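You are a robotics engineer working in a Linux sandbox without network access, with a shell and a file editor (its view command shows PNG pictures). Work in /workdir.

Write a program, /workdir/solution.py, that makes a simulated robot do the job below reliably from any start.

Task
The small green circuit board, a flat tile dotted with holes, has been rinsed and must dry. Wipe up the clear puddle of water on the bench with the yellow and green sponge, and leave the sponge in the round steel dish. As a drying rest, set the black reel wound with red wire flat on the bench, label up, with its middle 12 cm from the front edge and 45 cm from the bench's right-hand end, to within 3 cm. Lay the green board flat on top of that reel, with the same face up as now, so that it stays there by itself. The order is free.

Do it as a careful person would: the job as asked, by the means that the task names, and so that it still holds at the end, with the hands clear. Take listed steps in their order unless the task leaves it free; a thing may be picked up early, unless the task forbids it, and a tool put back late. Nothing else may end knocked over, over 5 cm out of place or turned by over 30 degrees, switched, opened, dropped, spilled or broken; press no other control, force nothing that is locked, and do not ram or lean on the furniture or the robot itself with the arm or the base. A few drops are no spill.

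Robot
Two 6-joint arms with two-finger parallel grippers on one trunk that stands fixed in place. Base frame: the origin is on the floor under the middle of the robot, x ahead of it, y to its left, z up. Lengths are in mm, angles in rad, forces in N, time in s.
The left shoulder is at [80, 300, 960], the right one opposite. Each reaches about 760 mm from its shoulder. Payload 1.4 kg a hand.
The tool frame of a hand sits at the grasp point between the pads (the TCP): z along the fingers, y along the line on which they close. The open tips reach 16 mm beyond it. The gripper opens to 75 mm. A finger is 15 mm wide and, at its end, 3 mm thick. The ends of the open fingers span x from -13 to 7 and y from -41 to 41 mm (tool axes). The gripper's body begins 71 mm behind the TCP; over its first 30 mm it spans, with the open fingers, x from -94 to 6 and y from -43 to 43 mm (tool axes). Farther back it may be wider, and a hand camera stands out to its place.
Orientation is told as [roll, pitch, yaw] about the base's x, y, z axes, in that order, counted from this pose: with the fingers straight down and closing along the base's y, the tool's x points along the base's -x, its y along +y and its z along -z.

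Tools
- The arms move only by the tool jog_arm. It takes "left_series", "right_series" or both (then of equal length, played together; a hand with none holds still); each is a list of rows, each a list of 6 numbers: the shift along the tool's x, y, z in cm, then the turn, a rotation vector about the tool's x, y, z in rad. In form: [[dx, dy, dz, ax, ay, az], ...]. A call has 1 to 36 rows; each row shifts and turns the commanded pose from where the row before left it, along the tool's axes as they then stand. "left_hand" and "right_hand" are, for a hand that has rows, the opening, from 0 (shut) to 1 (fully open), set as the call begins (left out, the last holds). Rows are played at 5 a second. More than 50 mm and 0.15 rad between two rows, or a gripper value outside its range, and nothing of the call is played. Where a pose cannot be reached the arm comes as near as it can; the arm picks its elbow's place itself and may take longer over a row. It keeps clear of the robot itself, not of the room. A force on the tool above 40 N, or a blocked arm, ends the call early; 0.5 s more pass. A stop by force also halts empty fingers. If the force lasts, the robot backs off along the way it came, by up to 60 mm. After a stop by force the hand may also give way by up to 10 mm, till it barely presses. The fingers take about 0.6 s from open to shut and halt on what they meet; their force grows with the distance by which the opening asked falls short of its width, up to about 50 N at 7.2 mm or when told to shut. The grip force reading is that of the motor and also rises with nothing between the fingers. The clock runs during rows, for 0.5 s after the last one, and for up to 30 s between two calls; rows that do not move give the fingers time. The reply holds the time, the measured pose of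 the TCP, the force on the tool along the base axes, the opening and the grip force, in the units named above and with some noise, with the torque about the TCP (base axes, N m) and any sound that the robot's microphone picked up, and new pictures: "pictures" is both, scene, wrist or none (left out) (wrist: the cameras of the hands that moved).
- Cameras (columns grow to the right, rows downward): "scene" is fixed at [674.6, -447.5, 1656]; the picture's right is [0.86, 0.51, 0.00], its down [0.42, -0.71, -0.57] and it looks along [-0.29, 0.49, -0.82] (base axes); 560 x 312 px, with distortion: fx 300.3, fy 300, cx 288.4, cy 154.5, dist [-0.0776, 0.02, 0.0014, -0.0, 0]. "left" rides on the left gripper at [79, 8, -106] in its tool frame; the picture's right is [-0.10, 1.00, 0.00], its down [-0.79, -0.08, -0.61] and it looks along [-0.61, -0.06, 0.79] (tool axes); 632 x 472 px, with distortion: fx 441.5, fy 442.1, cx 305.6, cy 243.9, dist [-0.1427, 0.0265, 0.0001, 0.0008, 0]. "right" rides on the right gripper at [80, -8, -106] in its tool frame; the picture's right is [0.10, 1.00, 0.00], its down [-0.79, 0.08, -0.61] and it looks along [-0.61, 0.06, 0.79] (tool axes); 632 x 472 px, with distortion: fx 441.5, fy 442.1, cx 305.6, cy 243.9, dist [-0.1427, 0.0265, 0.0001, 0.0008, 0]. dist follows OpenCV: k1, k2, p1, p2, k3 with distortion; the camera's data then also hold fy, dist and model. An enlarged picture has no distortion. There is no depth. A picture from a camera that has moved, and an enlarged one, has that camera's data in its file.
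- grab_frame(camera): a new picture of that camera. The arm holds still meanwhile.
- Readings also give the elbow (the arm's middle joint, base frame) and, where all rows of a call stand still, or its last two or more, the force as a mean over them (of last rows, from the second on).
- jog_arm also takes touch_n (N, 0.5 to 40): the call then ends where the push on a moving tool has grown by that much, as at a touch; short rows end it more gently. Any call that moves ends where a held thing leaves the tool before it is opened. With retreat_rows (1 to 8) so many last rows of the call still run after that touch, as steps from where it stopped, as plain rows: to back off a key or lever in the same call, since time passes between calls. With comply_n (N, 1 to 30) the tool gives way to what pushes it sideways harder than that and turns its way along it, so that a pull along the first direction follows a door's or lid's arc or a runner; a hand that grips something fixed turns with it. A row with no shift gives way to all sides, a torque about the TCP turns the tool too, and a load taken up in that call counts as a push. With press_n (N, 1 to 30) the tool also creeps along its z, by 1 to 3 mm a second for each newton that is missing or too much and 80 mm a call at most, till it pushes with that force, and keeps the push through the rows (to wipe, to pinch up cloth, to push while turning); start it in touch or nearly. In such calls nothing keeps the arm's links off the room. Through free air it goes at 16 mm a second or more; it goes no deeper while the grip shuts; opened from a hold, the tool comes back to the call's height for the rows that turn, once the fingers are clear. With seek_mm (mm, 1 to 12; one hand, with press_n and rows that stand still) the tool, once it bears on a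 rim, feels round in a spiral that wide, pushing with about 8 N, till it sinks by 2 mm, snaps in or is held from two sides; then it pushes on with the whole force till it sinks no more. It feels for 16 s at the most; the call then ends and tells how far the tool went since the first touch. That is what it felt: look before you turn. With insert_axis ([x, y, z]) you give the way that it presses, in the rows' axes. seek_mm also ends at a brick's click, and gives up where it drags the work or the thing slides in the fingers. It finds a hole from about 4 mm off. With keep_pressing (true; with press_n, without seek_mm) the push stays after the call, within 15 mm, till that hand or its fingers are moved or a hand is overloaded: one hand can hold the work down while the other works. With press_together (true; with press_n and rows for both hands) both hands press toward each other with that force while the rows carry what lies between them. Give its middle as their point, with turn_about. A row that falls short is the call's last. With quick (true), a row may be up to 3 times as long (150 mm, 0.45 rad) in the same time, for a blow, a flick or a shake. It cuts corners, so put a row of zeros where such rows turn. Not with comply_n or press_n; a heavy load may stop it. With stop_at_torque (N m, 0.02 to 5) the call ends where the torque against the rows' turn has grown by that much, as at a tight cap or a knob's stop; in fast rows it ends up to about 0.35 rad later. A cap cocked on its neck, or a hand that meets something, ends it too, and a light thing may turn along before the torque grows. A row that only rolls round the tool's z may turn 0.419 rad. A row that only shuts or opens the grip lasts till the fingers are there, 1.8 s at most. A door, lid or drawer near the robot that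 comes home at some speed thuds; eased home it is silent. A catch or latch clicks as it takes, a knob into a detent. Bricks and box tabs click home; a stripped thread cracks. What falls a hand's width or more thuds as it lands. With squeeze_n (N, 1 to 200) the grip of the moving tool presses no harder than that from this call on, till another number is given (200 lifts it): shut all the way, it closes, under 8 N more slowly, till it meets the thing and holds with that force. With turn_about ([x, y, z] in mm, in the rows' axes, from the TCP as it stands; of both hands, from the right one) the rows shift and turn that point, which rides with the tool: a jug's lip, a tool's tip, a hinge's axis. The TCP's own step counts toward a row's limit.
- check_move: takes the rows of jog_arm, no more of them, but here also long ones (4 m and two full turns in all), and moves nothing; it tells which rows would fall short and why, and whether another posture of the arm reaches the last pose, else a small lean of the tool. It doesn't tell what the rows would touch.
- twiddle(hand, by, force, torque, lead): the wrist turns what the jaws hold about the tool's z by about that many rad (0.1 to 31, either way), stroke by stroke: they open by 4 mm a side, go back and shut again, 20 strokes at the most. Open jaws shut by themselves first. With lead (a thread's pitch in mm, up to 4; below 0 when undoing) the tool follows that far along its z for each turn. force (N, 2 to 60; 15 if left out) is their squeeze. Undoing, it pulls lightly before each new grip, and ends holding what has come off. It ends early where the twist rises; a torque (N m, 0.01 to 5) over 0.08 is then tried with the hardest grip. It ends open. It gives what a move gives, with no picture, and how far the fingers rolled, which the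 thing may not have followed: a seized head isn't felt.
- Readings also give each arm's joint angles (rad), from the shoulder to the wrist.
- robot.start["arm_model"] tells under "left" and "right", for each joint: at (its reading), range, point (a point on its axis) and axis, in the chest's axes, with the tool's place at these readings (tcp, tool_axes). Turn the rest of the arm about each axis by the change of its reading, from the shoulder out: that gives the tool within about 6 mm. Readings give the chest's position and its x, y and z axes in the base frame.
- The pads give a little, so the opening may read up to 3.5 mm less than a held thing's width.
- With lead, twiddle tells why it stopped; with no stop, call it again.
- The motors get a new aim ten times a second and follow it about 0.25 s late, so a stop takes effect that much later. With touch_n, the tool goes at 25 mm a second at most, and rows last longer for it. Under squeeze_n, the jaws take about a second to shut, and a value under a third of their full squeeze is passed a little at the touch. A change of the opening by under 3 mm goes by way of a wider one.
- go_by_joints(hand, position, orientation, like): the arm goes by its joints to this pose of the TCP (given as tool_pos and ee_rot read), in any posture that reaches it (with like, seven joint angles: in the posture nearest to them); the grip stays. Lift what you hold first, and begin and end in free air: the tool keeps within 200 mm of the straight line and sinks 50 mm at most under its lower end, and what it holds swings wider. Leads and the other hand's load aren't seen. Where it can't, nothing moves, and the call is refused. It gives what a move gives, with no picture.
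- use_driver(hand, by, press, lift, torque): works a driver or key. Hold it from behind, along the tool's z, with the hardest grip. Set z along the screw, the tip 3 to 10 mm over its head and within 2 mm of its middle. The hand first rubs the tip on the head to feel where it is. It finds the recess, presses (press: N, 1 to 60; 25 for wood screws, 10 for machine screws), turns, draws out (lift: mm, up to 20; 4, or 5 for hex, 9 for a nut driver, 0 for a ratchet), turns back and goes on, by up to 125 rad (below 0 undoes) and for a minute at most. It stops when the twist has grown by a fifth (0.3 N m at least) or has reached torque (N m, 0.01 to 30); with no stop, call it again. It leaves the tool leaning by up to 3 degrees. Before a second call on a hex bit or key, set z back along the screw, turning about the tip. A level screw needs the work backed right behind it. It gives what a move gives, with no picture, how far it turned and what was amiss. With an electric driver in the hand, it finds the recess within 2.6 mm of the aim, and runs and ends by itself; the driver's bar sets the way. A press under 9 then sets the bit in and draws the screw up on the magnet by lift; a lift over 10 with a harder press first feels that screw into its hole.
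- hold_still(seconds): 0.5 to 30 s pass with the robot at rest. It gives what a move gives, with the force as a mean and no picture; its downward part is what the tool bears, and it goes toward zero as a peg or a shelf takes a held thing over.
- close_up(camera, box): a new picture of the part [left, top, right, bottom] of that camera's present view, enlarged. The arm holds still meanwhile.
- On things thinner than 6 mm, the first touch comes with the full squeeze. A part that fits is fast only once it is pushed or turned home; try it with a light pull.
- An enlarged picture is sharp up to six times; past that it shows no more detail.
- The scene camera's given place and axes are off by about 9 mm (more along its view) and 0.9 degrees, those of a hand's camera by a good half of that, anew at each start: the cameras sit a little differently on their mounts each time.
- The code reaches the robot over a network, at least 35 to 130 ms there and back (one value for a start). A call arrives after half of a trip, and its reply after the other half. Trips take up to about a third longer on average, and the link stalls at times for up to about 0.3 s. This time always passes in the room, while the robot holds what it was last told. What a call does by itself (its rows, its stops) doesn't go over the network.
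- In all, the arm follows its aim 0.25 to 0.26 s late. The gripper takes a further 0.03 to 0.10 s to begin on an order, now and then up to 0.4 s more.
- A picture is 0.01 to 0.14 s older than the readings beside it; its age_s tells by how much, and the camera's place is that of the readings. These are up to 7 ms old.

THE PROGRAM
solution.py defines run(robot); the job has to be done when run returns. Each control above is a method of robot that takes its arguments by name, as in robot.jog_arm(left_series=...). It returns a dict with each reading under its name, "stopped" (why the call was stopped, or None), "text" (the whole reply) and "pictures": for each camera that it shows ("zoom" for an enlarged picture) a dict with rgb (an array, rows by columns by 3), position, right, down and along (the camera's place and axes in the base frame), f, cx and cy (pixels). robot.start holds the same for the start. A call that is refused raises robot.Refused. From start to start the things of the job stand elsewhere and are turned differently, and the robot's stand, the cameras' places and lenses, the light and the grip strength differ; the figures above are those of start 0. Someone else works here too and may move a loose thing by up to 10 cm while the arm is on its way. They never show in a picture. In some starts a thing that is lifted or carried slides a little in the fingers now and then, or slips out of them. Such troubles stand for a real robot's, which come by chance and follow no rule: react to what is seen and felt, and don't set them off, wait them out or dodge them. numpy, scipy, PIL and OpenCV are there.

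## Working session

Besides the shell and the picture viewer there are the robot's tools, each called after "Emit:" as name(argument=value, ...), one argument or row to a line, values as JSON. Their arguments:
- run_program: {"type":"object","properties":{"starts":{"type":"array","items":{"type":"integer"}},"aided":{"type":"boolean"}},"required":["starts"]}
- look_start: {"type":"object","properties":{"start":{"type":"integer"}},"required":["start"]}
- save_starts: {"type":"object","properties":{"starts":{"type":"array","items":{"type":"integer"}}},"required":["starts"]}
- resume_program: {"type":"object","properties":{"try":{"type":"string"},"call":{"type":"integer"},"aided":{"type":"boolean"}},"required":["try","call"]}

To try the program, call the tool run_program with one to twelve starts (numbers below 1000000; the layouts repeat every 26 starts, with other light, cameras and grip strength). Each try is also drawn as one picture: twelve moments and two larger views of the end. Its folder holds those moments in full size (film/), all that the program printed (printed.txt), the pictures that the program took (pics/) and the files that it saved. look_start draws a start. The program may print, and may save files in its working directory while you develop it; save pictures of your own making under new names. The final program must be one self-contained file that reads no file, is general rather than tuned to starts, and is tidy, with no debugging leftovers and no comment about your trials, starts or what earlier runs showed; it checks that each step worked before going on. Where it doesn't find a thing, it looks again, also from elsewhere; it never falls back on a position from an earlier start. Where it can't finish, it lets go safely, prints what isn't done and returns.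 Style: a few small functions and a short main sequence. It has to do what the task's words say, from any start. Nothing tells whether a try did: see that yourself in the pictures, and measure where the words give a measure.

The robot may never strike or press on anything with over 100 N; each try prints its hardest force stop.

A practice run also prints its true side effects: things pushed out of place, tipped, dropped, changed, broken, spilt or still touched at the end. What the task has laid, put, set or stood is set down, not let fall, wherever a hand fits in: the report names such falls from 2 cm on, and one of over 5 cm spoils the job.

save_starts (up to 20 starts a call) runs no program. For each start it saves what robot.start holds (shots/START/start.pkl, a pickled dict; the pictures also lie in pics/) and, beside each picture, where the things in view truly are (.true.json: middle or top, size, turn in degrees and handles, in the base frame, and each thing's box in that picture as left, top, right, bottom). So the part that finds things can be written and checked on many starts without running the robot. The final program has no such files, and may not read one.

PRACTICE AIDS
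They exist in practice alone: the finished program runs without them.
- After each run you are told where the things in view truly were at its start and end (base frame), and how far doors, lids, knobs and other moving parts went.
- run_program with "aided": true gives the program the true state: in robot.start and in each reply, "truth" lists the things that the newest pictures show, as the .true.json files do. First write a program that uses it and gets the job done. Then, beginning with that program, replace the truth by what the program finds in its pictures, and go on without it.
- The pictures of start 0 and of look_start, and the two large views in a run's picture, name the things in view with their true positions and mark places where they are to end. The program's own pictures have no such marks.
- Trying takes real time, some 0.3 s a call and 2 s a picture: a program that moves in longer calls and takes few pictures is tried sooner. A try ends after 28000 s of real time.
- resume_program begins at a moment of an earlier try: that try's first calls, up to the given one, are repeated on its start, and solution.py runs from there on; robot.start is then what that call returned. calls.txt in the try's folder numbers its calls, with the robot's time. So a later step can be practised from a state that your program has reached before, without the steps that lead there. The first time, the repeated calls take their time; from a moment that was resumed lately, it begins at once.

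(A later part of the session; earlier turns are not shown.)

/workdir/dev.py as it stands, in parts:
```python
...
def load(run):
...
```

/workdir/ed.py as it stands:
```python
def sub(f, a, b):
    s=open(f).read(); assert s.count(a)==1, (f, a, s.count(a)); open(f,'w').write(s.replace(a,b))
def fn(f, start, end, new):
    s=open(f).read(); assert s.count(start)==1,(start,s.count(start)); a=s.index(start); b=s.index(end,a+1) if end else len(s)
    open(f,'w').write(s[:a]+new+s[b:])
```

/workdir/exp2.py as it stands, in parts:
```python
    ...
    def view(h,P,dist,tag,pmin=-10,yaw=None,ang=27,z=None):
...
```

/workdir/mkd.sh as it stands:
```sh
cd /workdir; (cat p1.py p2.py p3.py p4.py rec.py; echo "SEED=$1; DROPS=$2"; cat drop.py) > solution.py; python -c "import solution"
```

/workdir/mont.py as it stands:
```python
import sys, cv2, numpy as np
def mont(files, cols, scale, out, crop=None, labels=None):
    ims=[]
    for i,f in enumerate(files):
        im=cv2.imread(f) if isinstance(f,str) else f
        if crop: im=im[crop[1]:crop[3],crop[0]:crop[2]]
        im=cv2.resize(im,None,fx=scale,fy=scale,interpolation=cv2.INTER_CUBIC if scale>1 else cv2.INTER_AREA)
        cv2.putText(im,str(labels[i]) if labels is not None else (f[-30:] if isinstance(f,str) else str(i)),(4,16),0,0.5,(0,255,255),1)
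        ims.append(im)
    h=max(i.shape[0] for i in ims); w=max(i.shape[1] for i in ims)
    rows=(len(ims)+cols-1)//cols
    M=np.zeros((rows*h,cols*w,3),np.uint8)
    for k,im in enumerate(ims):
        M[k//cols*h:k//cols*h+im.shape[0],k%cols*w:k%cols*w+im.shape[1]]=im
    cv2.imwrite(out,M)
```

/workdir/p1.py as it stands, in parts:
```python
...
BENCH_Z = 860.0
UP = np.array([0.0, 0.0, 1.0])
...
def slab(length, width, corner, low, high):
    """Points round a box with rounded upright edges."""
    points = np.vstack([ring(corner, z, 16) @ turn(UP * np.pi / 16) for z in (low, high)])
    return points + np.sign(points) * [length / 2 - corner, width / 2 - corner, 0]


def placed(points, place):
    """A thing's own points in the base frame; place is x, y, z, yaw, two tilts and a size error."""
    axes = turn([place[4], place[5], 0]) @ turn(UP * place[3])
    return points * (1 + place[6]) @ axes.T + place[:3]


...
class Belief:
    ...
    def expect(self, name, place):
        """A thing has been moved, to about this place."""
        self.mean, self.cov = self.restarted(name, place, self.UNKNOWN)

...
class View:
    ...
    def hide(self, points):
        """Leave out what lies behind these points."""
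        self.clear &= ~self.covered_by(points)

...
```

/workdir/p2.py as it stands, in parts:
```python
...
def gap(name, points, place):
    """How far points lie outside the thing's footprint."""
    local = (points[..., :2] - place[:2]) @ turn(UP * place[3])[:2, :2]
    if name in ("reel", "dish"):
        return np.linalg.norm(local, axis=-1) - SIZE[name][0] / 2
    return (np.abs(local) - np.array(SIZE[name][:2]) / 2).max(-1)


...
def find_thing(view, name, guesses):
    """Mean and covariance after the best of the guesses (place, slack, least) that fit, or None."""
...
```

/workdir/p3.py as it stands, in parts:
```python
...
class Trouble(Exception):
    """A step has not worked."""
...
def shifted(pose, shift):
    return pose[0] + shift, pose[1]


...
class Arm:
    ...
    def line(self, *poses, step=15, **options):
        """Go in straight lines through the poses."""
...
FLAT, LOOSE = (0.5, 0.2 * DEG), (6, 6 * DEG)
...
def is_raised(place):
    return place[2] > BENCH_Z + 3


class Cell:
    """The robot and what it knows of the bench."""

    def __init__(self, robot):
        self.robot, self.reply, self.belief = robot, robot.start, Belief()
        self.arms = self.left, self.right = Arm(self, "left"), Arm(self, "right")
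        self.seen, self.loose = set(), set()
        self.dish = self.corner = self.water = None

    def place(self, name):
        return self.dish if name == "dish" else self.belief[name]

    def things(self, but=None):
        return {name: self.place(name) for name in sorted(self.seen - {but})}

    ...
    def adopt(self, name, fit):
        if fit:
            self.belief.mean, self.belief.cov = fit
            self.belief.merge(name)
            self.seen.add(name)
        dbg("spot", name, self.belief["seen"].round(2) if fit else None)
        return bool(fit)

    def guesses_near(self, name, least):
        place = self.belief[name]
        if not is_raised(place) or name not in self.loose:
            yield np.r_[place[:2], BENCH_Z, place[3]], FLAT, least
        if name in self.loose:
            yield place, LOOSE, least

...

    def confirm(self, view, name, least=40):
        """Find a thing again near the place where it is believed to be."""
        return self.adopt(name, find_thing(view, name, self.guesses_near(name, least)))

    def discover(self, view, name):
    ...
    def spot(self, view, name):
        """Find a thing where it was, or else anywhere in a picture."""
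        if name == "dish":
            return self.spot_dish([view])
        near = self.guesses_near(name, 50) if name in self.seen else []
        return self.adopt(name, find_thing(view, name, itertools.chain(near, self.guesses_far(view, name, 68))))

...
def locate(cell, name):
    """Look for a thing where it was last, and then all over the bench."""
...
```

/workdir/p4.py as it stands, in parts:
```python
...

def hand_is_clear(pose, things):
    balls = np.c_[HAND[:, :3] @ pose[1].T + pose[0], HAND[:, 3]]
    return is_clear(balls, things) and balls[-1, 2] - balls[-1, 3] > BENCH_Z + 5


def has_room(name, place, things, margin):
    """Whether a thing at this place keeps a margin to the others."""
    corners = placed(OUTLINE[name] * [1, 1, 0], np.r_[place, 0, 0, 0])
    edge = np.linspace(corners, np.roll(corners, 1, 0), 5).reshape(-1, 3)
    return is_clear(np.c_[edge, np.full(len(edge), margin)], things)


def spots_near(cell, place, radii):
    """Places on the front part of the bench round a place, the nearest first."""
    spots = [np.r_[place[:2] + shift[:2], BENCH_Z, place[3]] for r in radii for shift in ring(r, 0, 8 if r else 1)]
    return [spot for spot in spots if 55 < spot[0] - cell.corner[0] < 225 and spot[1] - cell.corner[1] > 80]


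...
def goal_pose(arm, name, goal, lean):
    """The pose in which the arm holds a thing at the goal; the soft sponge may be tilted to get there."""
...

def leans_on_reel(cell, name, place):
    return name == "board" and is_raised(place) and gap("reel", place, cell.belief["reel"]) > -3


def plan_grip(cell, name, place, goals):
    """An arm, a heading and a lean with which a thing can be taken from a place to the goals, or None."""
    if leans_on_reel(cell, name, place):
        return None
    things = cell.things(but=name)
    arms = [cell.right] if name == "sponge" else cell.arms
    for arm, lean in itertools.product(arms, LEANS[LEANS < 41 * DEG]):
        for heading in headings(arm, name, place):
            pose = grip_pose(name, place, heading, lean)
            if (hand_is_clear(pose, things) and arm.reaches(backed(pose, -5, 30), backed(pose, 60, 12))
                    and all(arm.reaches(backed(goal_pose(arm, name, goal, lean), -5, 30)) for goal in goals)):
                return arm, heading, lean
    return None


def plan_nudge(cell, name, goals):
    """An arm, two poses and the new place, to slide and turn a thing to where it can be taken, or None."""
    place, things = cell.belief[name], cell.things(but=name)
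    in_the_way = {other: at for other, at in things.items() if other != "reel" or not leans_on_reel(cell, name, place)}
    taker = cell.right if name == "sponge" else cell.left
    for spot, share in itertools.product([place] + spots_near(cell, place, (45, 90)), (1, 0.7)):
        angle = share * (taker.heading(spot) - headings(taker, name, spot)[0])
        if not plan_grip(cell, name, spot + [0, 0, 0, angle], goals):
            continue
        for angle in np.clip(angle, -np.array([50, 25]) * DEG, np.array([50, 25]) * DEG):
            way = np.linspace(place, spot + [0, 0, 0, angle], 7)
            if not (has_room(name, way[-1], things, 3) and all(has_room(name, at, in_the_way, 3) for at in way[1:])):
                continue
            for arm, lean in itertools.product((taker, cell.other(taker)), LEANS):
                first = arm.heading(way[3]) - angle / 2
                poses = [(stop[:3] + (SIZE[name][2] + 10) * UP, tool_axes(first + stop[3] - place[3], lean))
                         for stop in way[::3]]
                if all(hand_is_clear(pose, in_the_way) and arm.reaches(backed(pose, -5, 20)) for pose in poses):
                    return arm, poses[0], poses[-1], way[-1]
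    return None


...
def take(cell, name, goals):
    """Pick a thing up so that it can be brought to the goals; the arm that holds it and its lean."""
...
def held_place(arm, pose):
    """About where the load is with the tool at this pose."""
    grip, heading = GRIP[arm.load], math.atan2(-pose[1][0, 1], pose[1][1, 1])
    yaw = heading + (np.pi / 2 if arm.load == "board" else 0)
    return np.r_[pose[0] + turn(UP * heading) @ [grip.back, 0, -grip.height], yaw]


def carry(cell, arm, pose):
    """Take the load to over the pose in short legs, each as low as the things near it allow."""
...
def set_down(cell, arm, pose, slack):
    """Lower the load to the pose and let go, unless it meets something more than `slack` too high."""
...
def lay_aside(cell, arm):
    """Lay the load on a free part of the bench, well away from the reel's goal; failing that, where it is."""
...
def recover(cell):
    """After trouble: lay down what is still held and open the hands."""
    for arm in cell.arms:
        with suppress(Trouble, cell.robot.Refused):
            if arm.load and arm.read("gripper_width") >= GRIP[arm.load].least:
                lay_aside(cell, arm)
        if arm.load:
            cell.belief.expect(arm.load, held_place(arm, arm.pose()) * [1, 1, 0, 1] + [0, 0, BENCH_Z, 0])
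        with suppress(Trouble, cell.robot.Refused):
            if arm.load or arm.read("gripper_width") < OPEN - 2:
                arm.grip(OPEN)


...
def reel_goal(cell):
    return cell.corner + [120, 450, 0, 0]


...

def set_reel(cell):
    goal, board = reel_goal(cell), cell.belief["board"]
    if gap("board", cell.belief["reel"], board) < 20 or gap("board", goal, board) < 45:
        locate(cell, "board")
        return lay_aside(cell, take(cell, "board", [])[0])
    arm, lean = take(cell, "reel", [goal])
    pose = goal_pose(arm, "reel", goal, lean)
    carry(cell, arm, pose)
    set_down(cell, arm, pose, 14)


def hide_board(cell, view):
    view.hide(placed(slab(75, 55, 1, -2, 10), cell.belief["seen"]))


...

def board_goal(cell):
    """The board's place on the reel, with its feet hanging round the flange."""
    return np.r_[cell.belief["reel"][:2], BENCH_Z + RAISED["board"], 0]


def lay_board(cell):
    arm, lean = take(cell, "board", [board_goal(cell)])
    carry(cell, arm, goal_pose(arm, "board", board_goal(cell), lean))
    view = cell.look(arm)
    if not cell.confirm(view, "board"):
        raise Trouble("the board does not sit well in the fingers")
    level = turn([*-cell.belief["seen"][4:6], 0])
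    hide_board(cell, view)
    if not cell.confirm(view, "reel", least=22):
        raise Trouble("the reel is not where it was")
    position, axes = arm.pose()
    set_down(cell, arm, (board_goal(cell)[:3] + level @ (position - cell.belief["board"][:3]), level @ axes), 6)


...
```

Emit:
run_program(
  starts=[130,131,133,135,141,147],
)

```text
start 130: the program ran to its end; ended at 370 s after 250 calls; force stops 0; side effects: none; picture: runs/016_start130/film.png
truly, at the start (base frame, mm): sponge middle [482.0, -38.0, 876.0]; steel parts dish middle [446.0, -239.0, 881.0], turned 70.0 degrees; red wire reel middle [480.0, 210.0, 875.0], turned -90.0 degrees; lab bench top top [450.0, 350.0, 860.0], turned -90.0 degrees; green practice board middle [520.0, 90.0, 864.0], turned -90.0 degrees; rechargeable aa cell middle [600.0, 200.0, 867.0], turned 8.0 degrees; rechargeable aa cell middle [615.0, 235.0, 867.0], turned -18.0 degrees; cell tester middle [630.0, 330.0, 880.0], turned -90.0 degrees; 680 ohm resistor strip middle [600.0, 430.0, 861.0], turned -73.0 degrees; rechargeable aa cell middle [595.0, 145.0, 867.0], turned 40.0 degrees; rechargeable aa cell middle [650.0, 160.0, 867.0], turned -65.0 degrees; insulating tape middle [680.0, 440.0, 869.0], turned -90.0 degrees; cross screwdriver middle [600.0, 0.0, 875.0], turned -85.0 degrees; scale power button middle [727.0, 170.0, 888.0], slid to -0.0 (shut 0.0, open 2.0); pliers middle [613.0, 578.0, 868.0], turned -80.0 degrees; scale tare button middle [727.0, 110.0, 888.0], slid to -0.0 (shut 0.0, open 2.0)
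truly, at the end (base frame, mm): sponge middle [449.0, -240.0, 890.0]; steel parts dish middle [446.0, -239.0, 881.0], turned 70.0 degrees; red wire reel middle [420.0, 30.0, 875.0], turned -113.0 degrees; lab bench top top [450.0, 350.0, 860.0], turned -90.0 degrees; green practice board middle [420.0, 28.0, 887.0], turned -125.0 degrees; 680 ohm resistor strip middle [600.0, 430.0, 861.0], turned -73.0 degrees; rechargeable aa cell middle [600.0, 200.0, 867.0], turned 8.0 degrees; rechargeable aa cell middle [615.0, 235.0, 867.0], turned -18.0 degrees; cell tester middle [630.0, 330.0, 880.0], turned -90.0 degrees; rechargeable aa cell middle [595.0, 145.0, 867.0], turned 40.0 degrees; rechargeable aa cell middle [650.0, 160.0, 867.0], turned -65.0 degrees; insulating tape middle [680.0, 440.0, 869.0], turned -90.0 degrees; pliers middle [613.0, 578.0, 868.0], turned -80.0 degrees
truly, parts that move: scale power button slides from 0 (shut) to 2 (open) mm: -0 at the start, -0 to -0 on the way, -0 at the end; scale tare button slides from 0 (shut) to 2 (open) mm: -0 at the start, -0 to -0 on the way, -0 at the end; cell test button slides from 0 (shut) to 2 (open) mm: -0 at the start, -0 to -0 on the way, -0 at the end; tester spring contact slides from 0 (shut) to 5 (open) mm: -0 at the start, -0 to -0 on the way, -0 at the end
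Trouble: dropped on purpose
Trouble: dropped on purpose
Trouble: dropped on purpose

start 131: the program ran to its end; ended at 980 s after 525 calls; force stops 0; side effects: none; picture: runs/016_start131/film.png
truly, at the start (base frame, mm): sponge middle [495.0, -25.0, 876.0]; steel parts dish middle [581.0, -211.0, 881.0], turned -88.0 degrees; red wire reel middle [530.0, 210.0, 875.0], turned -90.0 degrees; lab bench top top [500.0, 350.0, 860.0], turned -90.0 degrees; green practice board middle [570.0, 90.0, 864.0], turned -90.0 degrees; rechargeable aa cell middle [650.0, 200.0, 867.0], turned 8.0 degrees; rechargeable aa cell middle [665.0, 235.0, 867.0], turned -18.0 degrees; rechargeable aa cell middle [645.0, 145.0, 867.0], turned 40.0 degrees; rechargeable aa cell middle [700.0, 160.0, 867.0], turned -65.0 degrees; cross screwdriver middle [650.0, 0.0, 875.0], turned -85.0 degrees; scale power button middle [777.0, 170.0, 888.0], slid to -0.0 (shut 0.0, open 2.0); scale tare button middle [777.0, 110.0, 888.0], slid to -0.0 (shut 0.0, open 2.0); marker pen middle [715.0, 0.0, 869.0], turned -76.0 degrees; safety goggles middle [830.0, -100.0, 897.0], turned -90.0 degrees
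truly, at the end (base frame, mm): sponge middle [587.0, -212.0, 890.0]; steel parts dish middle [581.0, -211.0, 881.0], turned -88.0 degrees; red wire reel middle [461.0, 32.0, 875.0], turned -117.0 degrees; green practice board middle [510.0, 61.0, 877.0], turned -109.0 degrees; rechargeable aa cell middle [650.0, 200.0, 867.0], turned 8.0 degrees; rechargeable aa cell middle [665.0, 235.0, 867.0], turned -18.0 degrees; rechargeable aa cell middle [645.0, 145.0, 867.0], turned 40.0 degrees
truly, parts that move: scale power button slides from 0 (shut) to 2 (open) mm: -0 at the start, -0 to -0 on the way, -0 at the end; scale tare button slides from 0 (shut) to 2 (open) mm: -0 at the start, -0 to -0 on the way, -0 at the end; cell test button slides from 0 (shut) to 2 (open) mm: -0 at the start, -0 to -0 on the way, -0 at the end; tester spring contact slides from 0 (shut) to 5 (open) mm: -0 at the start, -0 to -0 on the way, -0 at the end; charger spring contact slides from 0 (shut) to 5 (open) mm: -0 at the start, -0 to -0 on the way, -0 at the end; flux remover bottle trigger turns from 0 (shut) to 20 (open) degrees: -0 at the start, -0 to -0 on the way, -0 at the end
Trouble: dropped on purpose
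Trouble: dropped on purpose
Trouble: dropped on purpose
Trouble: the board is not to be seen
Trouble: the board is not to be seen
Trouble: the board lies where no hand can take it
Trouble: the board is not to be seen
Trouble: the board lies where no hand can take it
Trouble: the board is not to be seen
Trouble: the board lies where no hand can take it
Trouble: the board is not to be seen
Trouble: the board lies where no hand can take it
Trouble: the board is not to be seen
Trouble: the board lies where no hand can take it
Trouble: the board is not to be seen
Not done: laying the board on the reel

start 133: the program ran to its end; ended at 395 s after 265 calls; force stops 0; side effects: none; picture: runs/016_start133/film.png
truly, at the start (base frame, mm): sponge middle [476.0, 1.0, 876.0]; steel parts dish middle [480.0, -194.0, 881.0], turned -140.0 degrees; red wire reel middle [530.0, 260.0, 875.0], turned -90.0 degrees; lab bench top top [500.0, 400.0, 860.0], turned -90.0 degrees; green practice board middle [570.0, 140.0, 864.0], turned -90.0 degrees; rechargeable aa cell middle [650.0, 250.0, 867.0], turned 8.0 degrees; rechargeable aa cell middle [665.0, 285.0, 867.0], turned -18.0 degrees; rechargeable aa cell middle [645.0, 195.0, 867.0], turned 40.0 degrees; cell test button middle [680.0, 358.0, 891.0], slid to -0.0 (shut 0.0, open 2.0); cell tester middle [680.0, 380.0, 880.0], turned -90.0 degrees; 680 ohm resistor strip middle [650.0, 480.0, 861.0], turned -73.0 degrees; rechargeable aa cell middle [700.0, 210.0, 867.0], turned -65.0 degrees; cross screwdriver middle [650.0, 50.0, 875.0], turned -85.0 degrees; pliers middle [663.0, 628.0, 868.0], turned -80.0 degrees
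truly, at the end (base frame, mm): sponge middle [484.0, -194.0, 890.0]; steel parts dish middle [480.0, -194.0, 881.0], turned -140.0 degrees; red wire reel middle [473.0, 79.0, 875.0], turned -139.0 degrees; lab bench top top [500.0, 400.0, 860.0], turned -90.0 degrees; green practice board middle [474.0, 77.0, 887.0], turned -117.0 degrees; rechargeable aa cell middle [650.0, 250.0, 867.0], turned 8.0 degrees; rechargeable aa cell middle [645.0, 195.0, 867.0], turned 40.0 degrees; rechargeable aa cell middle [665.0, 285.0, 867.0], turned -18.0 degrees; cell test button middle [680.0, 358.0, 891.0], slid to -0.0 (shut 0.0, open 2.0); cell tester middle [680.0, 380.0, 880.0], turned -90.0 degrees; 680 ohm resistor strip middle [650.0, 480.0, 861.0], turned -73.0 degrees
truly, parts that move: cell test button slides from 0 (shut) to 2 (open) mm: -0 at the start, -0 to -0 on the way, -0 at the end; scale tare button slides from 0 (shut) to 2 (open) mm: -0 at the start, -0 to -0 on the way, -0 at the end; scale power button slides from 0 (shut) to 2 (open) mm: -0 at the start, -0 to -0 on the way, -0 at the end; tester spring contact slides from 0 (shut) to 5 (open) mm: -0 at the start, -0 to -0 on the way, -0 at the end; charger spring contact slides from 0 (shut) to 5 (open) mm: -0 at the start, -0 to -0 on the way, -0 at the end
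Trouble: dropped on purpose
Trouble: dropped on purpose
Trouble: dropped on purpose

start 135: the program ran to its end; ended at 901 s after 468 calls; force stops 0; side effects: sponge tipped; picture: runs/016_start135/film.png
truly, at the start (base frame, mm): sponge middle [444.0, -23.0, 876.0]; steel parts dish middle [377.0, -190.0, 881.0], turned -67.0 degrees; red wire reel middle [480.0, 210.0, 875.0], turned -90.0 degrees; lab bench top top [450.0, 350.0, 860.0], turned -90.0 degrees; green practice board middle [520.0, 90.0, 864.0], turned -90.0 degrees; rechargeable aa cell middle [600.0, 200.0, 867.0], turned 8.0 degrees; rechargeable aa cell middle [615.0, 235.0, 867.0], turned -18.0 degrees; cell tester middle [630.0, 330.0, 880.0], turned -90.0 degrees; 680 ohm resistor strip middle [600.0, 430.0, 861.0], turned -73.0 degrees; rechargeable aa cell middle [595.0, 145.0, 867.0], turned 40.0 degrees; rechargeable aa cell middle [650.0, 160.0, 867.0], turned -65.0 degrees; insulating tape middle [680.0, 440.0, 869.0], turned -90.0 degrees; safety goggles middle [780.0, -100.0, 897.0], turned -90.0 degrees; cross screwdriver middle [600.0, 0.0, 875.0], turned -85.0 degrees; marker pen middle [665.0, 0.0, 869.0], turned -76.0 degrees; pliers middle [613.0, 578.0, 868.0], turned -80.0 degrees
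truly, at the end (base frame, mm): sponge middle [361.0, -75.0, 893.0]; steel parts dish middle [377.0, -190.0, 881.0], turned -66.0 degrees; red wire reel middle [425.0, 36.0, 875.0], turned -112.0 degrees; lab bench top top [450.0, 350.0, 860.0], turned -90.0 degrees; green practice board middle [425.0, 35.0, 887.0], turned -124.0 degrees; 680 ohm resistor strip middle [600.0, 430.0, 861.0], turned -73.0 degrees; rechargeable aa cell middle [600.0, 200.0, 867.0], turned 8.0 degrees; cell tester middle [630.0, 330.0, 880.0], turned -90.0 degrees; rechargeable aa cell middle [615.0, 235.0, 867.0], turned -18.0 degrees; rechargeable aa cell middle [595.0, 145.0, 867.0], turned 40.0 degrees; rechargeable aa cell middle [650.0, 160.0, 867.0], turned -65.0 degrees; pliers middle [613.0, 578.0, 868.0], turned -80.0 degrees; insulating tape middle [680.0, 440.0, 869.0], turned -90.0 degrees
truly, parts that move: scale power button slides from 0 (shut) to 2 (open) mm: -0 at the start, -0 to -0 on the way, -0 at the end; tester spring contact slides from 0 (shut) to 5 (open) mm: -0 at the start, -0 to -0 on the way, -0 at the end; cell test button slides from 0 (shut) to 2 (open) mm: -0 at the start, -0 to -0 on the way, -0 at the end; scale tare button slides from 0 (shut) to 2 (open) mm: -0 at the start, -0 to -0 on the way, -0 at the end; flux remover bottle trigger turns from 0 (shut) to 20 (open) degrees: -0 at the start, -0 to -0 on the way, -0 at the end
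Trouble: dropped on purpose
Trouble: the sponge is not to be seen
Trouble: the sponge lies where no hand can take it
Trouble: the sponge is not to be seen
Trouble: the sponge lies where no hand can take it
Trouble: the sponge is not to be seen
Trouble: the sponge lies where no hand can take it
Trouble: the sponge is not to be seen
Trouble: the sponge lies where no hand can take it
Trouble: the sponge is not to be seen
Trouble: the sponge lies where no hand can take it
Trouble: the sponge is not to be seen
Trouble: the sponge lies where no hand can take it
Trouble: the sponge is not to be seen
Trouble: dropped on purpose
Trouble: the sponge is not to be seen
Trouble: dropped on purpose
Not done: wiping up and leaving the sponge in the dish

start 141: the program ran to its end; ended at 1370 s after 715 calls; force stops 0; side effects: none; picture: runs/016_start141/film.png
truly, at the start (base frame, mm): sponge middle [478.0, -78.0, 876.0]; steel parts dish middle [486.0, -291.0, 881.0], turned -138.0 degrees; red wire reel middle [530.0, 160.0, 875.0], turned -90.0 degrees; lab bench top top [500.0, 300.0, 860.0], turned -90.0 degrees; green practice board middle [570.0, 40.0, 864.0], turned -90.0 degrees; 680 ohm resistor strip middle [650.0, 380.0, 861.0], turned -73.0 degrees; cell tester middle [680.0, 280.0, 880.0], turned -90.0 degrees; cell test button middle [680.0, 258.0, 891.0], slid to -0.0 (shut 0.0, open 2.0); rechargeable aa cell middle [665.0, 185.0, 867.0], turned -18.0 degrees; rechargeable aa cell middle [650.0, 150.0, 867.0], turned 8.0 degrees; rechargeable aa cell middle [645.0, 95.0, 867.0], turned 40.0 degrees; rechargeable aa cell middle [700.0, 110.0, 867.0], turned -65.0 degrees; cross screwdriver middle [650.0, -50.0, 875.0], turned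 -85.0 degrees
truly, at the end (base frame, mm): sponge middle [487.0, -293.0, 890.0]; steel parts dish middle [486.0, -291.0, 881.0], turned -138.0 degrees; red wire reel middle [462.0, -14.0, 875.0], turned -113.0 degrees; lab bench top top [500.0, 300.0, 860.0], turned -90.0 degrees; green practice board middle [509.0, 8.0, 877.0], turned -110.0 degrees; 680 ohm resistor strip middle [650.0, 380.0, 861.0], turned -73.0 degrees; cell test button middle [680.0, 258.0, 891.0], slid to -0.0 (shut 0.0, open 2.0); cell tester middle [680.0, 280.0, 880.0], turned -90.0 degrees; rechargeable aa cell middle [650.0, 150.0, 867.0], turned 8.0 degrees; rechargeable aa cell middle [665.0, 185.0, 867.0], turned -18.0 degrees
truly, parts that move: cell test button slides from 0 (shut) to 2 (open) mm: -0 at the start, -0 to -0 on the way, -0 at the end; tester spring contact slides from 0 (shut) to 5 (open) mm: -0 at the start, -0 to -0 on the way, -0 at the end; scale power button slides from 0 (shut) to 2 (open) mm: -0 at the start, -0 to -0 on the way, -0 at the end; scale tare button slides from 0 (shut) to 2 (open) mm: -0 at the start, -0 to -0 on the way, -0 at the end
Trouble: dropped on purpose
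Trouble: dropped on purpose
Trouble: dropped on purpose
Trouble: the board is not to be seen
Trouble: the board is not to be seen
Trouble: the board is not to be seen
Trouble: the board is not to be seen
Trouble: the board is not to be seen
Trouble: the board is not to be seen
Trouble: the board is not to be seen
Trouble: the board is not to be seen
Trouble: the board is not to be seen
Trouble: the board is not to be seen
Trouble: the board could not be taken
Not done: laying the board on the reel

start 147: the program ran to its end; ended at 1162 s after 686 calls; force stops 0; side effects: none; picture: runs/016_start147/film.png
truly, at the start (base frame, mm): sponge middle [489.0, -23.0, 876.0]; steel parts dish middle [390.0, -176.0, 881.0], turned 70.0 degrees; red wire reel middle [480.0, 210.0, 875.0], turned -90.0 degrees; lab bench top top [450.0, 350.0, 860.0], turned -90.0 degrees; green practice board middle [520.0, 90.0, 864.0], turned -90.0 degrees; rechargeable aa cell middle [600.0, 200.0, 867.0], turned 8.0 degrees; rechargeable aa cell middle [615.0, 235.0, 867.0], turned -18.0 degrees; cell tester middle [630.0, 330.0, 880.0], turned -90.0 degrees; 680 ohm resistor strip middle [600.0, 430.0, 861.0], turned -73.0 degrees; rechargeable aa cell middle [595.0, 145.0, 867.0], turned 40.0 degrees; rechargeable aa cell middle [650.0, 160.0, 867.0], turned -65.0 degrees; insulating tape middle [680.0, 440.0, 869.0], turned -90.0 degrees; pliers middle [613.0, 578.0, 868.0], turned -80.0 degrees; cross screwdriver middle [600.0, 0.0, 875.0], turned -85.0 degrees; scale power button middle [727.0, 170.0, 888.0], slid to -0.0 (shut 0.0, open 2.0); scale tare button middle [727.0, 110.0, 888.0], slid to -0.0 (shut 0.0, open 2.0)
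truly, at the end (base frame, mm): sponge middle [393.0, -175.0, 890.0]; steel parts dish middle [390.0, -176.0, 881.0], turned 70.0 degrees; red wire reel middle [407.0, 29.0, 875.0], turned -95.0 degrees; lab bench top top [450.0, 350.0, 860.0], turned -90.0 degrees; green practice board middle [409.0, 26.0, 887.0], turned -125.0 degrees; 680 ohm resistor strip middle [600.0, 430.0, 861.0], turned -73.0 degrees; rechargeable aa cell middle [600.0, 200.0, 867.0], turned 8.0 degrees; cell tester middle [630.0, 330.0, 880.0], turned -90.0 degrees; rechargeable aa cell middle [615.0, 235.0, 867.0], turned -18.0 degrees; rechargeable aa cell middle [595.0, 145.0, 867.0], turned 40.0 degrees; rechargeable aa cell middle [650.0, 160.0, 867.0], turned -65.0 degrees; pliers middle [613.0, 578.0, 868.0], turned -80.0 degrees; insulating tape middle [680.0, 440.0, 869.0], turned -90.0 degrees
truly, parts that move: scale power button slides from 0 (shut) to 2 (open) mm: -0 at the start, -0 to -0 on the way, -0 at the end; scale tare button slides from 0 (shut) to 2 (open) mm: -0 at the start, -0 to -0 on the way, -0 at the end; tester spring contact slides from 0 (shut) to 5 (open) mm: -0 at the start, -0 to -0 on the way, -0 at the end; cell test button slides from 0 (shut) to 2 (open) mm: -0 at the start, -0 to -0 on the way, -0 at the end
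Trouble: dropped on purpose
Trouble: dropped on purpose
Trouble: dropped on purpose
Trouble: the board lies where no hand can take it
Trouble: the board could not be taken
Trouble: the board could not be taken
Trouble: the reel is not where it was
```

```bash
cd /workdir; for s in 131 135 141 147; do echo == $s; grep -E "DROP|NUDGE|TROUBLE|ON REEL|PLAN|AT board" runs/016_start$s/dbg.txt | awk '/DROP board|DROP sponge/{f=1} f' | cut -c1-120 | awk -v s=$s '(s==135 && NR<6) || (s!=135 && /DROP board/){g=1} g' | head -$([ $s = 135 ] && echo 4 || echo 16); done; python - <<'E'
from dev import *
F=[];lab=[]
for s in (131,135,141,147):
    run=f'016_start{s}'; L=load(run)
    key='DROP sponge' if s==135 else 'DROP board'
    n=int([l for l in open(f'runs/{run}/dbg.txt') if key in l][0].split()[0])
    P=[(i,p['file']) for i,(nm,k,r) in enumerate(L) for c,p in r['pictures'].items() if i>n][(0 if s==135 else 1):][:4]
    F+=[f for i,f in P]; lab+=[f'{s}:{i}' for i,f in P]
mont(F,4,0.5,'v/a.png',labels=lab)
E
```

```text
== 131
217 DROP board [523.  61. 899.   1.]
218 TROUBLE dropped on purpose
228 ON REEL [ 44.63697857  31.11424865 -10.33468176] 18.68415480584612
228 NUDGE left [519.17817346  57.83043365 890.26531824] [564.17817346  57.83043365 876.6       ] [ 45.           0.     
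278 TROUBLE the board is not to be seen
320 TROUBLE the board is not to be seen
320 PLAN board left -26 30
323 TROUBLE the board lies where no hand can take it
364 TROUBLE the board is not to be seen
364 TROUBLE the board lies where no hand can take it
404 TROUBLE the board is not to be seen
404 TROUBLE the board lies where no hand can take it
444 TROUBLE the board is not to be seen
444 TROUBLE the board lies where no hand can take it
484 TROUBLE the board is not to be seen
484 TROUBLE the board lies where no hand can take it
== 135
66 DROP sponge [376. -86. 918.   1.]
67 TROUBLE dropped on purpose
105 TROUBLE the sponge is not to be seen
105 TROUBLE the sponge lies where no hand can take it
== 141
186 DROP board [512.   6. 905.   1.]
187 TROUBLE dropped on purpose
199 ON REEL [40.06314195 26.8646927  -8.89539643] 19.39277364858867
199 NUDGE left [510.89708335   4.47947062 891.70460357] [555.89708335   4.47947062 876.6       ] [ 45.           0.     
246 TROUBLE the board is not to be seen
288 TROUBLE the board is not to be seen
288 PLAN board left -31 30
328 TROUBLE the board is not to be seen
370 TROUBLE the board is not to be seen
370 PLAN board left -31 30
410 TROUBLE the board is not to be seen
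452 TROUBLE the board is not to be seen
452 PLAN board left -31 30
492 TROUBLE the board is not to be seen
534 TROUBLE the board is not to be seen
534 PLAN board left -31 30
== 147
198 DROP board [467.  59. 902.   1.]
199 TROUBLE dropped on purpose
209 ON REEL [38.74053163 26.23809206 -8.93216367] 19.41553517262559
209 NUDGE left [462.30220521  54.8962452  891.66783633] [507.30220521  54.8962452  876.6       ] [ 45.           0.     
235 NUDGE left [456.01575053  57.26874721 896.57956922] [501.01575053  57.26874721 876.6       ] [ 45.           0.     
249 TROUBLE the board lies where no hand can take it
275 ON REEL [44.25014479 30.73282092 -1.15304091] 30.342516803019304
275 NUDGE left [465.89228664  57.70541158 899.44695909] [510.89228664  57.70541158 876.6       ] [ 45.           0.     
288 NUDGE left [459.89714392  59.87646825 896.02277637] [504.89714392  59.87646825 876.6       ] [ 45.           0.     
301 NUDGE left [455.64219509  61.27803495 895.04417179] [500.64219509  61.27803495 876.6       ] [ 45.           0.     
305 NUDGE left [455.08227677  57.62237383 899.69231762] [500.08227677  57.62237383 876.6       ] [ 45.           0.     
318 NUDGE left [456.87318585  58.88648124 898.33204584] [501.87318585  58.88648124 876.6       ] [ 45.           0.     
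330 NUDGE left [455.38573373  58.76738385 899.27410833] [500.38573373  58.76738385 876.6       ] [ 45.           0.     
342 NUDGE left [455.23478627  56.10624016 899.82292917] [500.23478627  56.10624016 876.6       ] [ 45.           0.     
355 NUDGE left [454.30413978  54.3129854  900.27277506] [499.30413978  54.3129854  876.6       ] [ 45.           0.     
366 TROUBLE the board could not be taken
```

View /workdir/v/a.png

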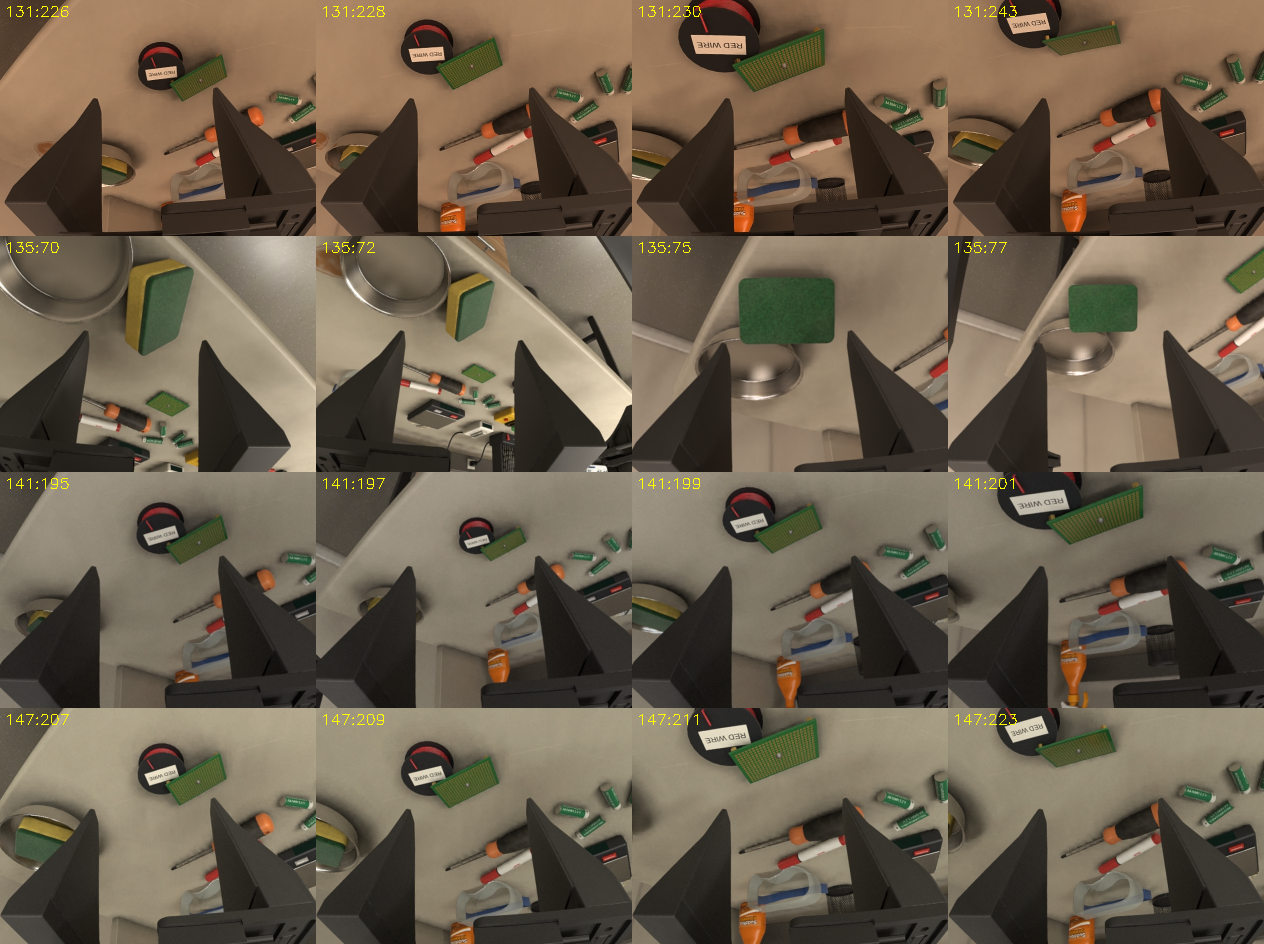

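```bash
cd /workdir && grep -h -B3 "left the tool\|held thing" runs/0{09,10,11,12,13,14,15}*/dbg.txt | grep -c TROUBLE; for f in runs/0{09,10,11,12,13,14,15}*/dbg.txt; do awk -v f=$f '/ AT /{t=$3} /TROUBLE.*(held thing|not in the fingers)/{print f,$1,t}' $f; done; python - <<'E'
from ed import *
fn('p4.py','def leans_on_reel','def plan_grip','')
sub('p4.py','''    if leans_on_reel(cell, name, place):
        return None
''','')
sub('p4.py','''    in_the_way = {other: at for other, at in things.items() if other != "reel" or not leans_on_reel(cell, name, place)}
''','')
sub('p4.py','''            if not (has_room(name, way[-1], things, 3) and all(has_room(name, at, in_the_way, 3) for at in way[1:])):
''','''            if not all(has_room(name, stop, things, 3) for stop in way[1:]):
''')
sub('p4.py','hand_is_clear(pose, in_the_way)','hand_is_clear(pose, things)')
fn('p4.py','def set_reel','def board_goal','''def leans_on_reel(cell):
    board, reel = cell.belief["board"], cell.belief["reel"]
    return is_raised(board) and gap("reel", board, reel) > -3 and gap("board", reel, board) < 31


def draw_reel_away(cell):
    """Slide the reel from under the board that leans on it, so that the board lies flat."""
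    board = cell.belief["board"]
    spot = max(spots_near(cell, cell.belief["reel"], [55]), key=lambda spot: gap("board", spot, board), default=None)
    if spot is None:
        raise Trouble("there is no room beside the reel")
    arm = take(cell, "reel", [spot])[0]
    dbg("DRAW", spot - cell.belief["reel"])
    pose = shifted(arm.pose(), (spot - cell.belief["reel"])[:3])
    arm.line(shifted(pose, 5 * UP), step=10)
    cell.belief.expect("board", on_bench(board))
    set_down(cell, arm, pose, 14)


def clear_board_away(cell):
    locate(cell, "board")
    if leans_on_reel(cell):
        draw_reel_away(cell)
    else:
        lay_aside(cell, take(cell, "board", [])[0])


def set_reel(cell):
    goal, board = reel_goal(cell), cell.belief["board"]
    if gap("board", cell.belief["reel"], board) < 31 or gap("board", goal, board) < 45:
        return clear_board_away(cell)
    arm, lean = take(cell, "reel", [goal])
    pose = goal_pose(arm, "reel", goal, lean)
    carry(cell, arm, pose)
    set_down(cell, arm, pose, 14)


def is_reel_set(cell):
    locate(cell, "reel")
    dbg("REEL OFF", cell.belief["reel"] - reel_goal(cell))
    return np.linalg.norm((cell.belief["reel"] - reel_goal(cell))[:2]) < (22 if "board" in cell.loose else 16)


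''')
sub('p4.py','''def lay_board(cell):
''','''def lay_board(cell):
    if leans_on_reel(cell):
        return draw_reel_away(cell)
''')
sub('p4.py','''    hide_board(cell, view)
    if not cell.confirm(view, "reel", least=22):
''','''    if not cell.confirm(view, "reel"):
''')
sub('p4.py','''held_place(arm, arm.pose()) * [1, 1, 0, 1] + [0, 0, BENCH_Z, 0])''','''on_bench(held_place(arm, arm.pose())))''')
sub('p3.py','''class Cell:
''','''def on_bench(place):
    return np.r_[place[:2], BENCH_Z, place[3]]


class Cell:
''')
sub('p3.py','yield np.r_[place[:2], BENCH_Z, place[3]], FLAT, least','yield on_bench(place), FLAT, least')
sub('p3.py','''    def confirm(self, view, name, least=40):
        """Find a thing again near the place where it is believed to be."""
        return self.adopt(name, find_thing(view, name, self.guesses_near(name, least)))
''','''    def hide_board(self, view, name):
        """Leave the board out of a picture in which it may cover the reel; whether that was done."""
        if name != "reel" or "board" not in self.loose or not self.spot(view, "board"):
            return False
        view.hide(placed(slab(75, 55, 1, -2, 10), self.belief["seen"]))
        return True

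    def confirm(self, view, name):
        """Find a thing again near the place where it is believed to be."""
        least = 22 if self.hide_board(view, name) else 40
        return self.adopt(name, find_thing(view, name, self.guesses_near(name, least)))
''')
sub('p3.py','''        near = self.guesses_near(name, 50) if name in self.seen else []
''','''        least = 22 if self.hide_board(view, name) else 50
        near = self.guesses_near(name, least) if name in self.seen else []
''')
E
sh mkd.sh 0 '{"sponge":(200,201),"reel":(200,201),"board":(3,4)}'
```

```text
3
runs/012_start65/dbg.txt 112 reel
runs/012_start65/dbg.txt 140 reel
runs/015_start119/dbg.txt 150 board
```

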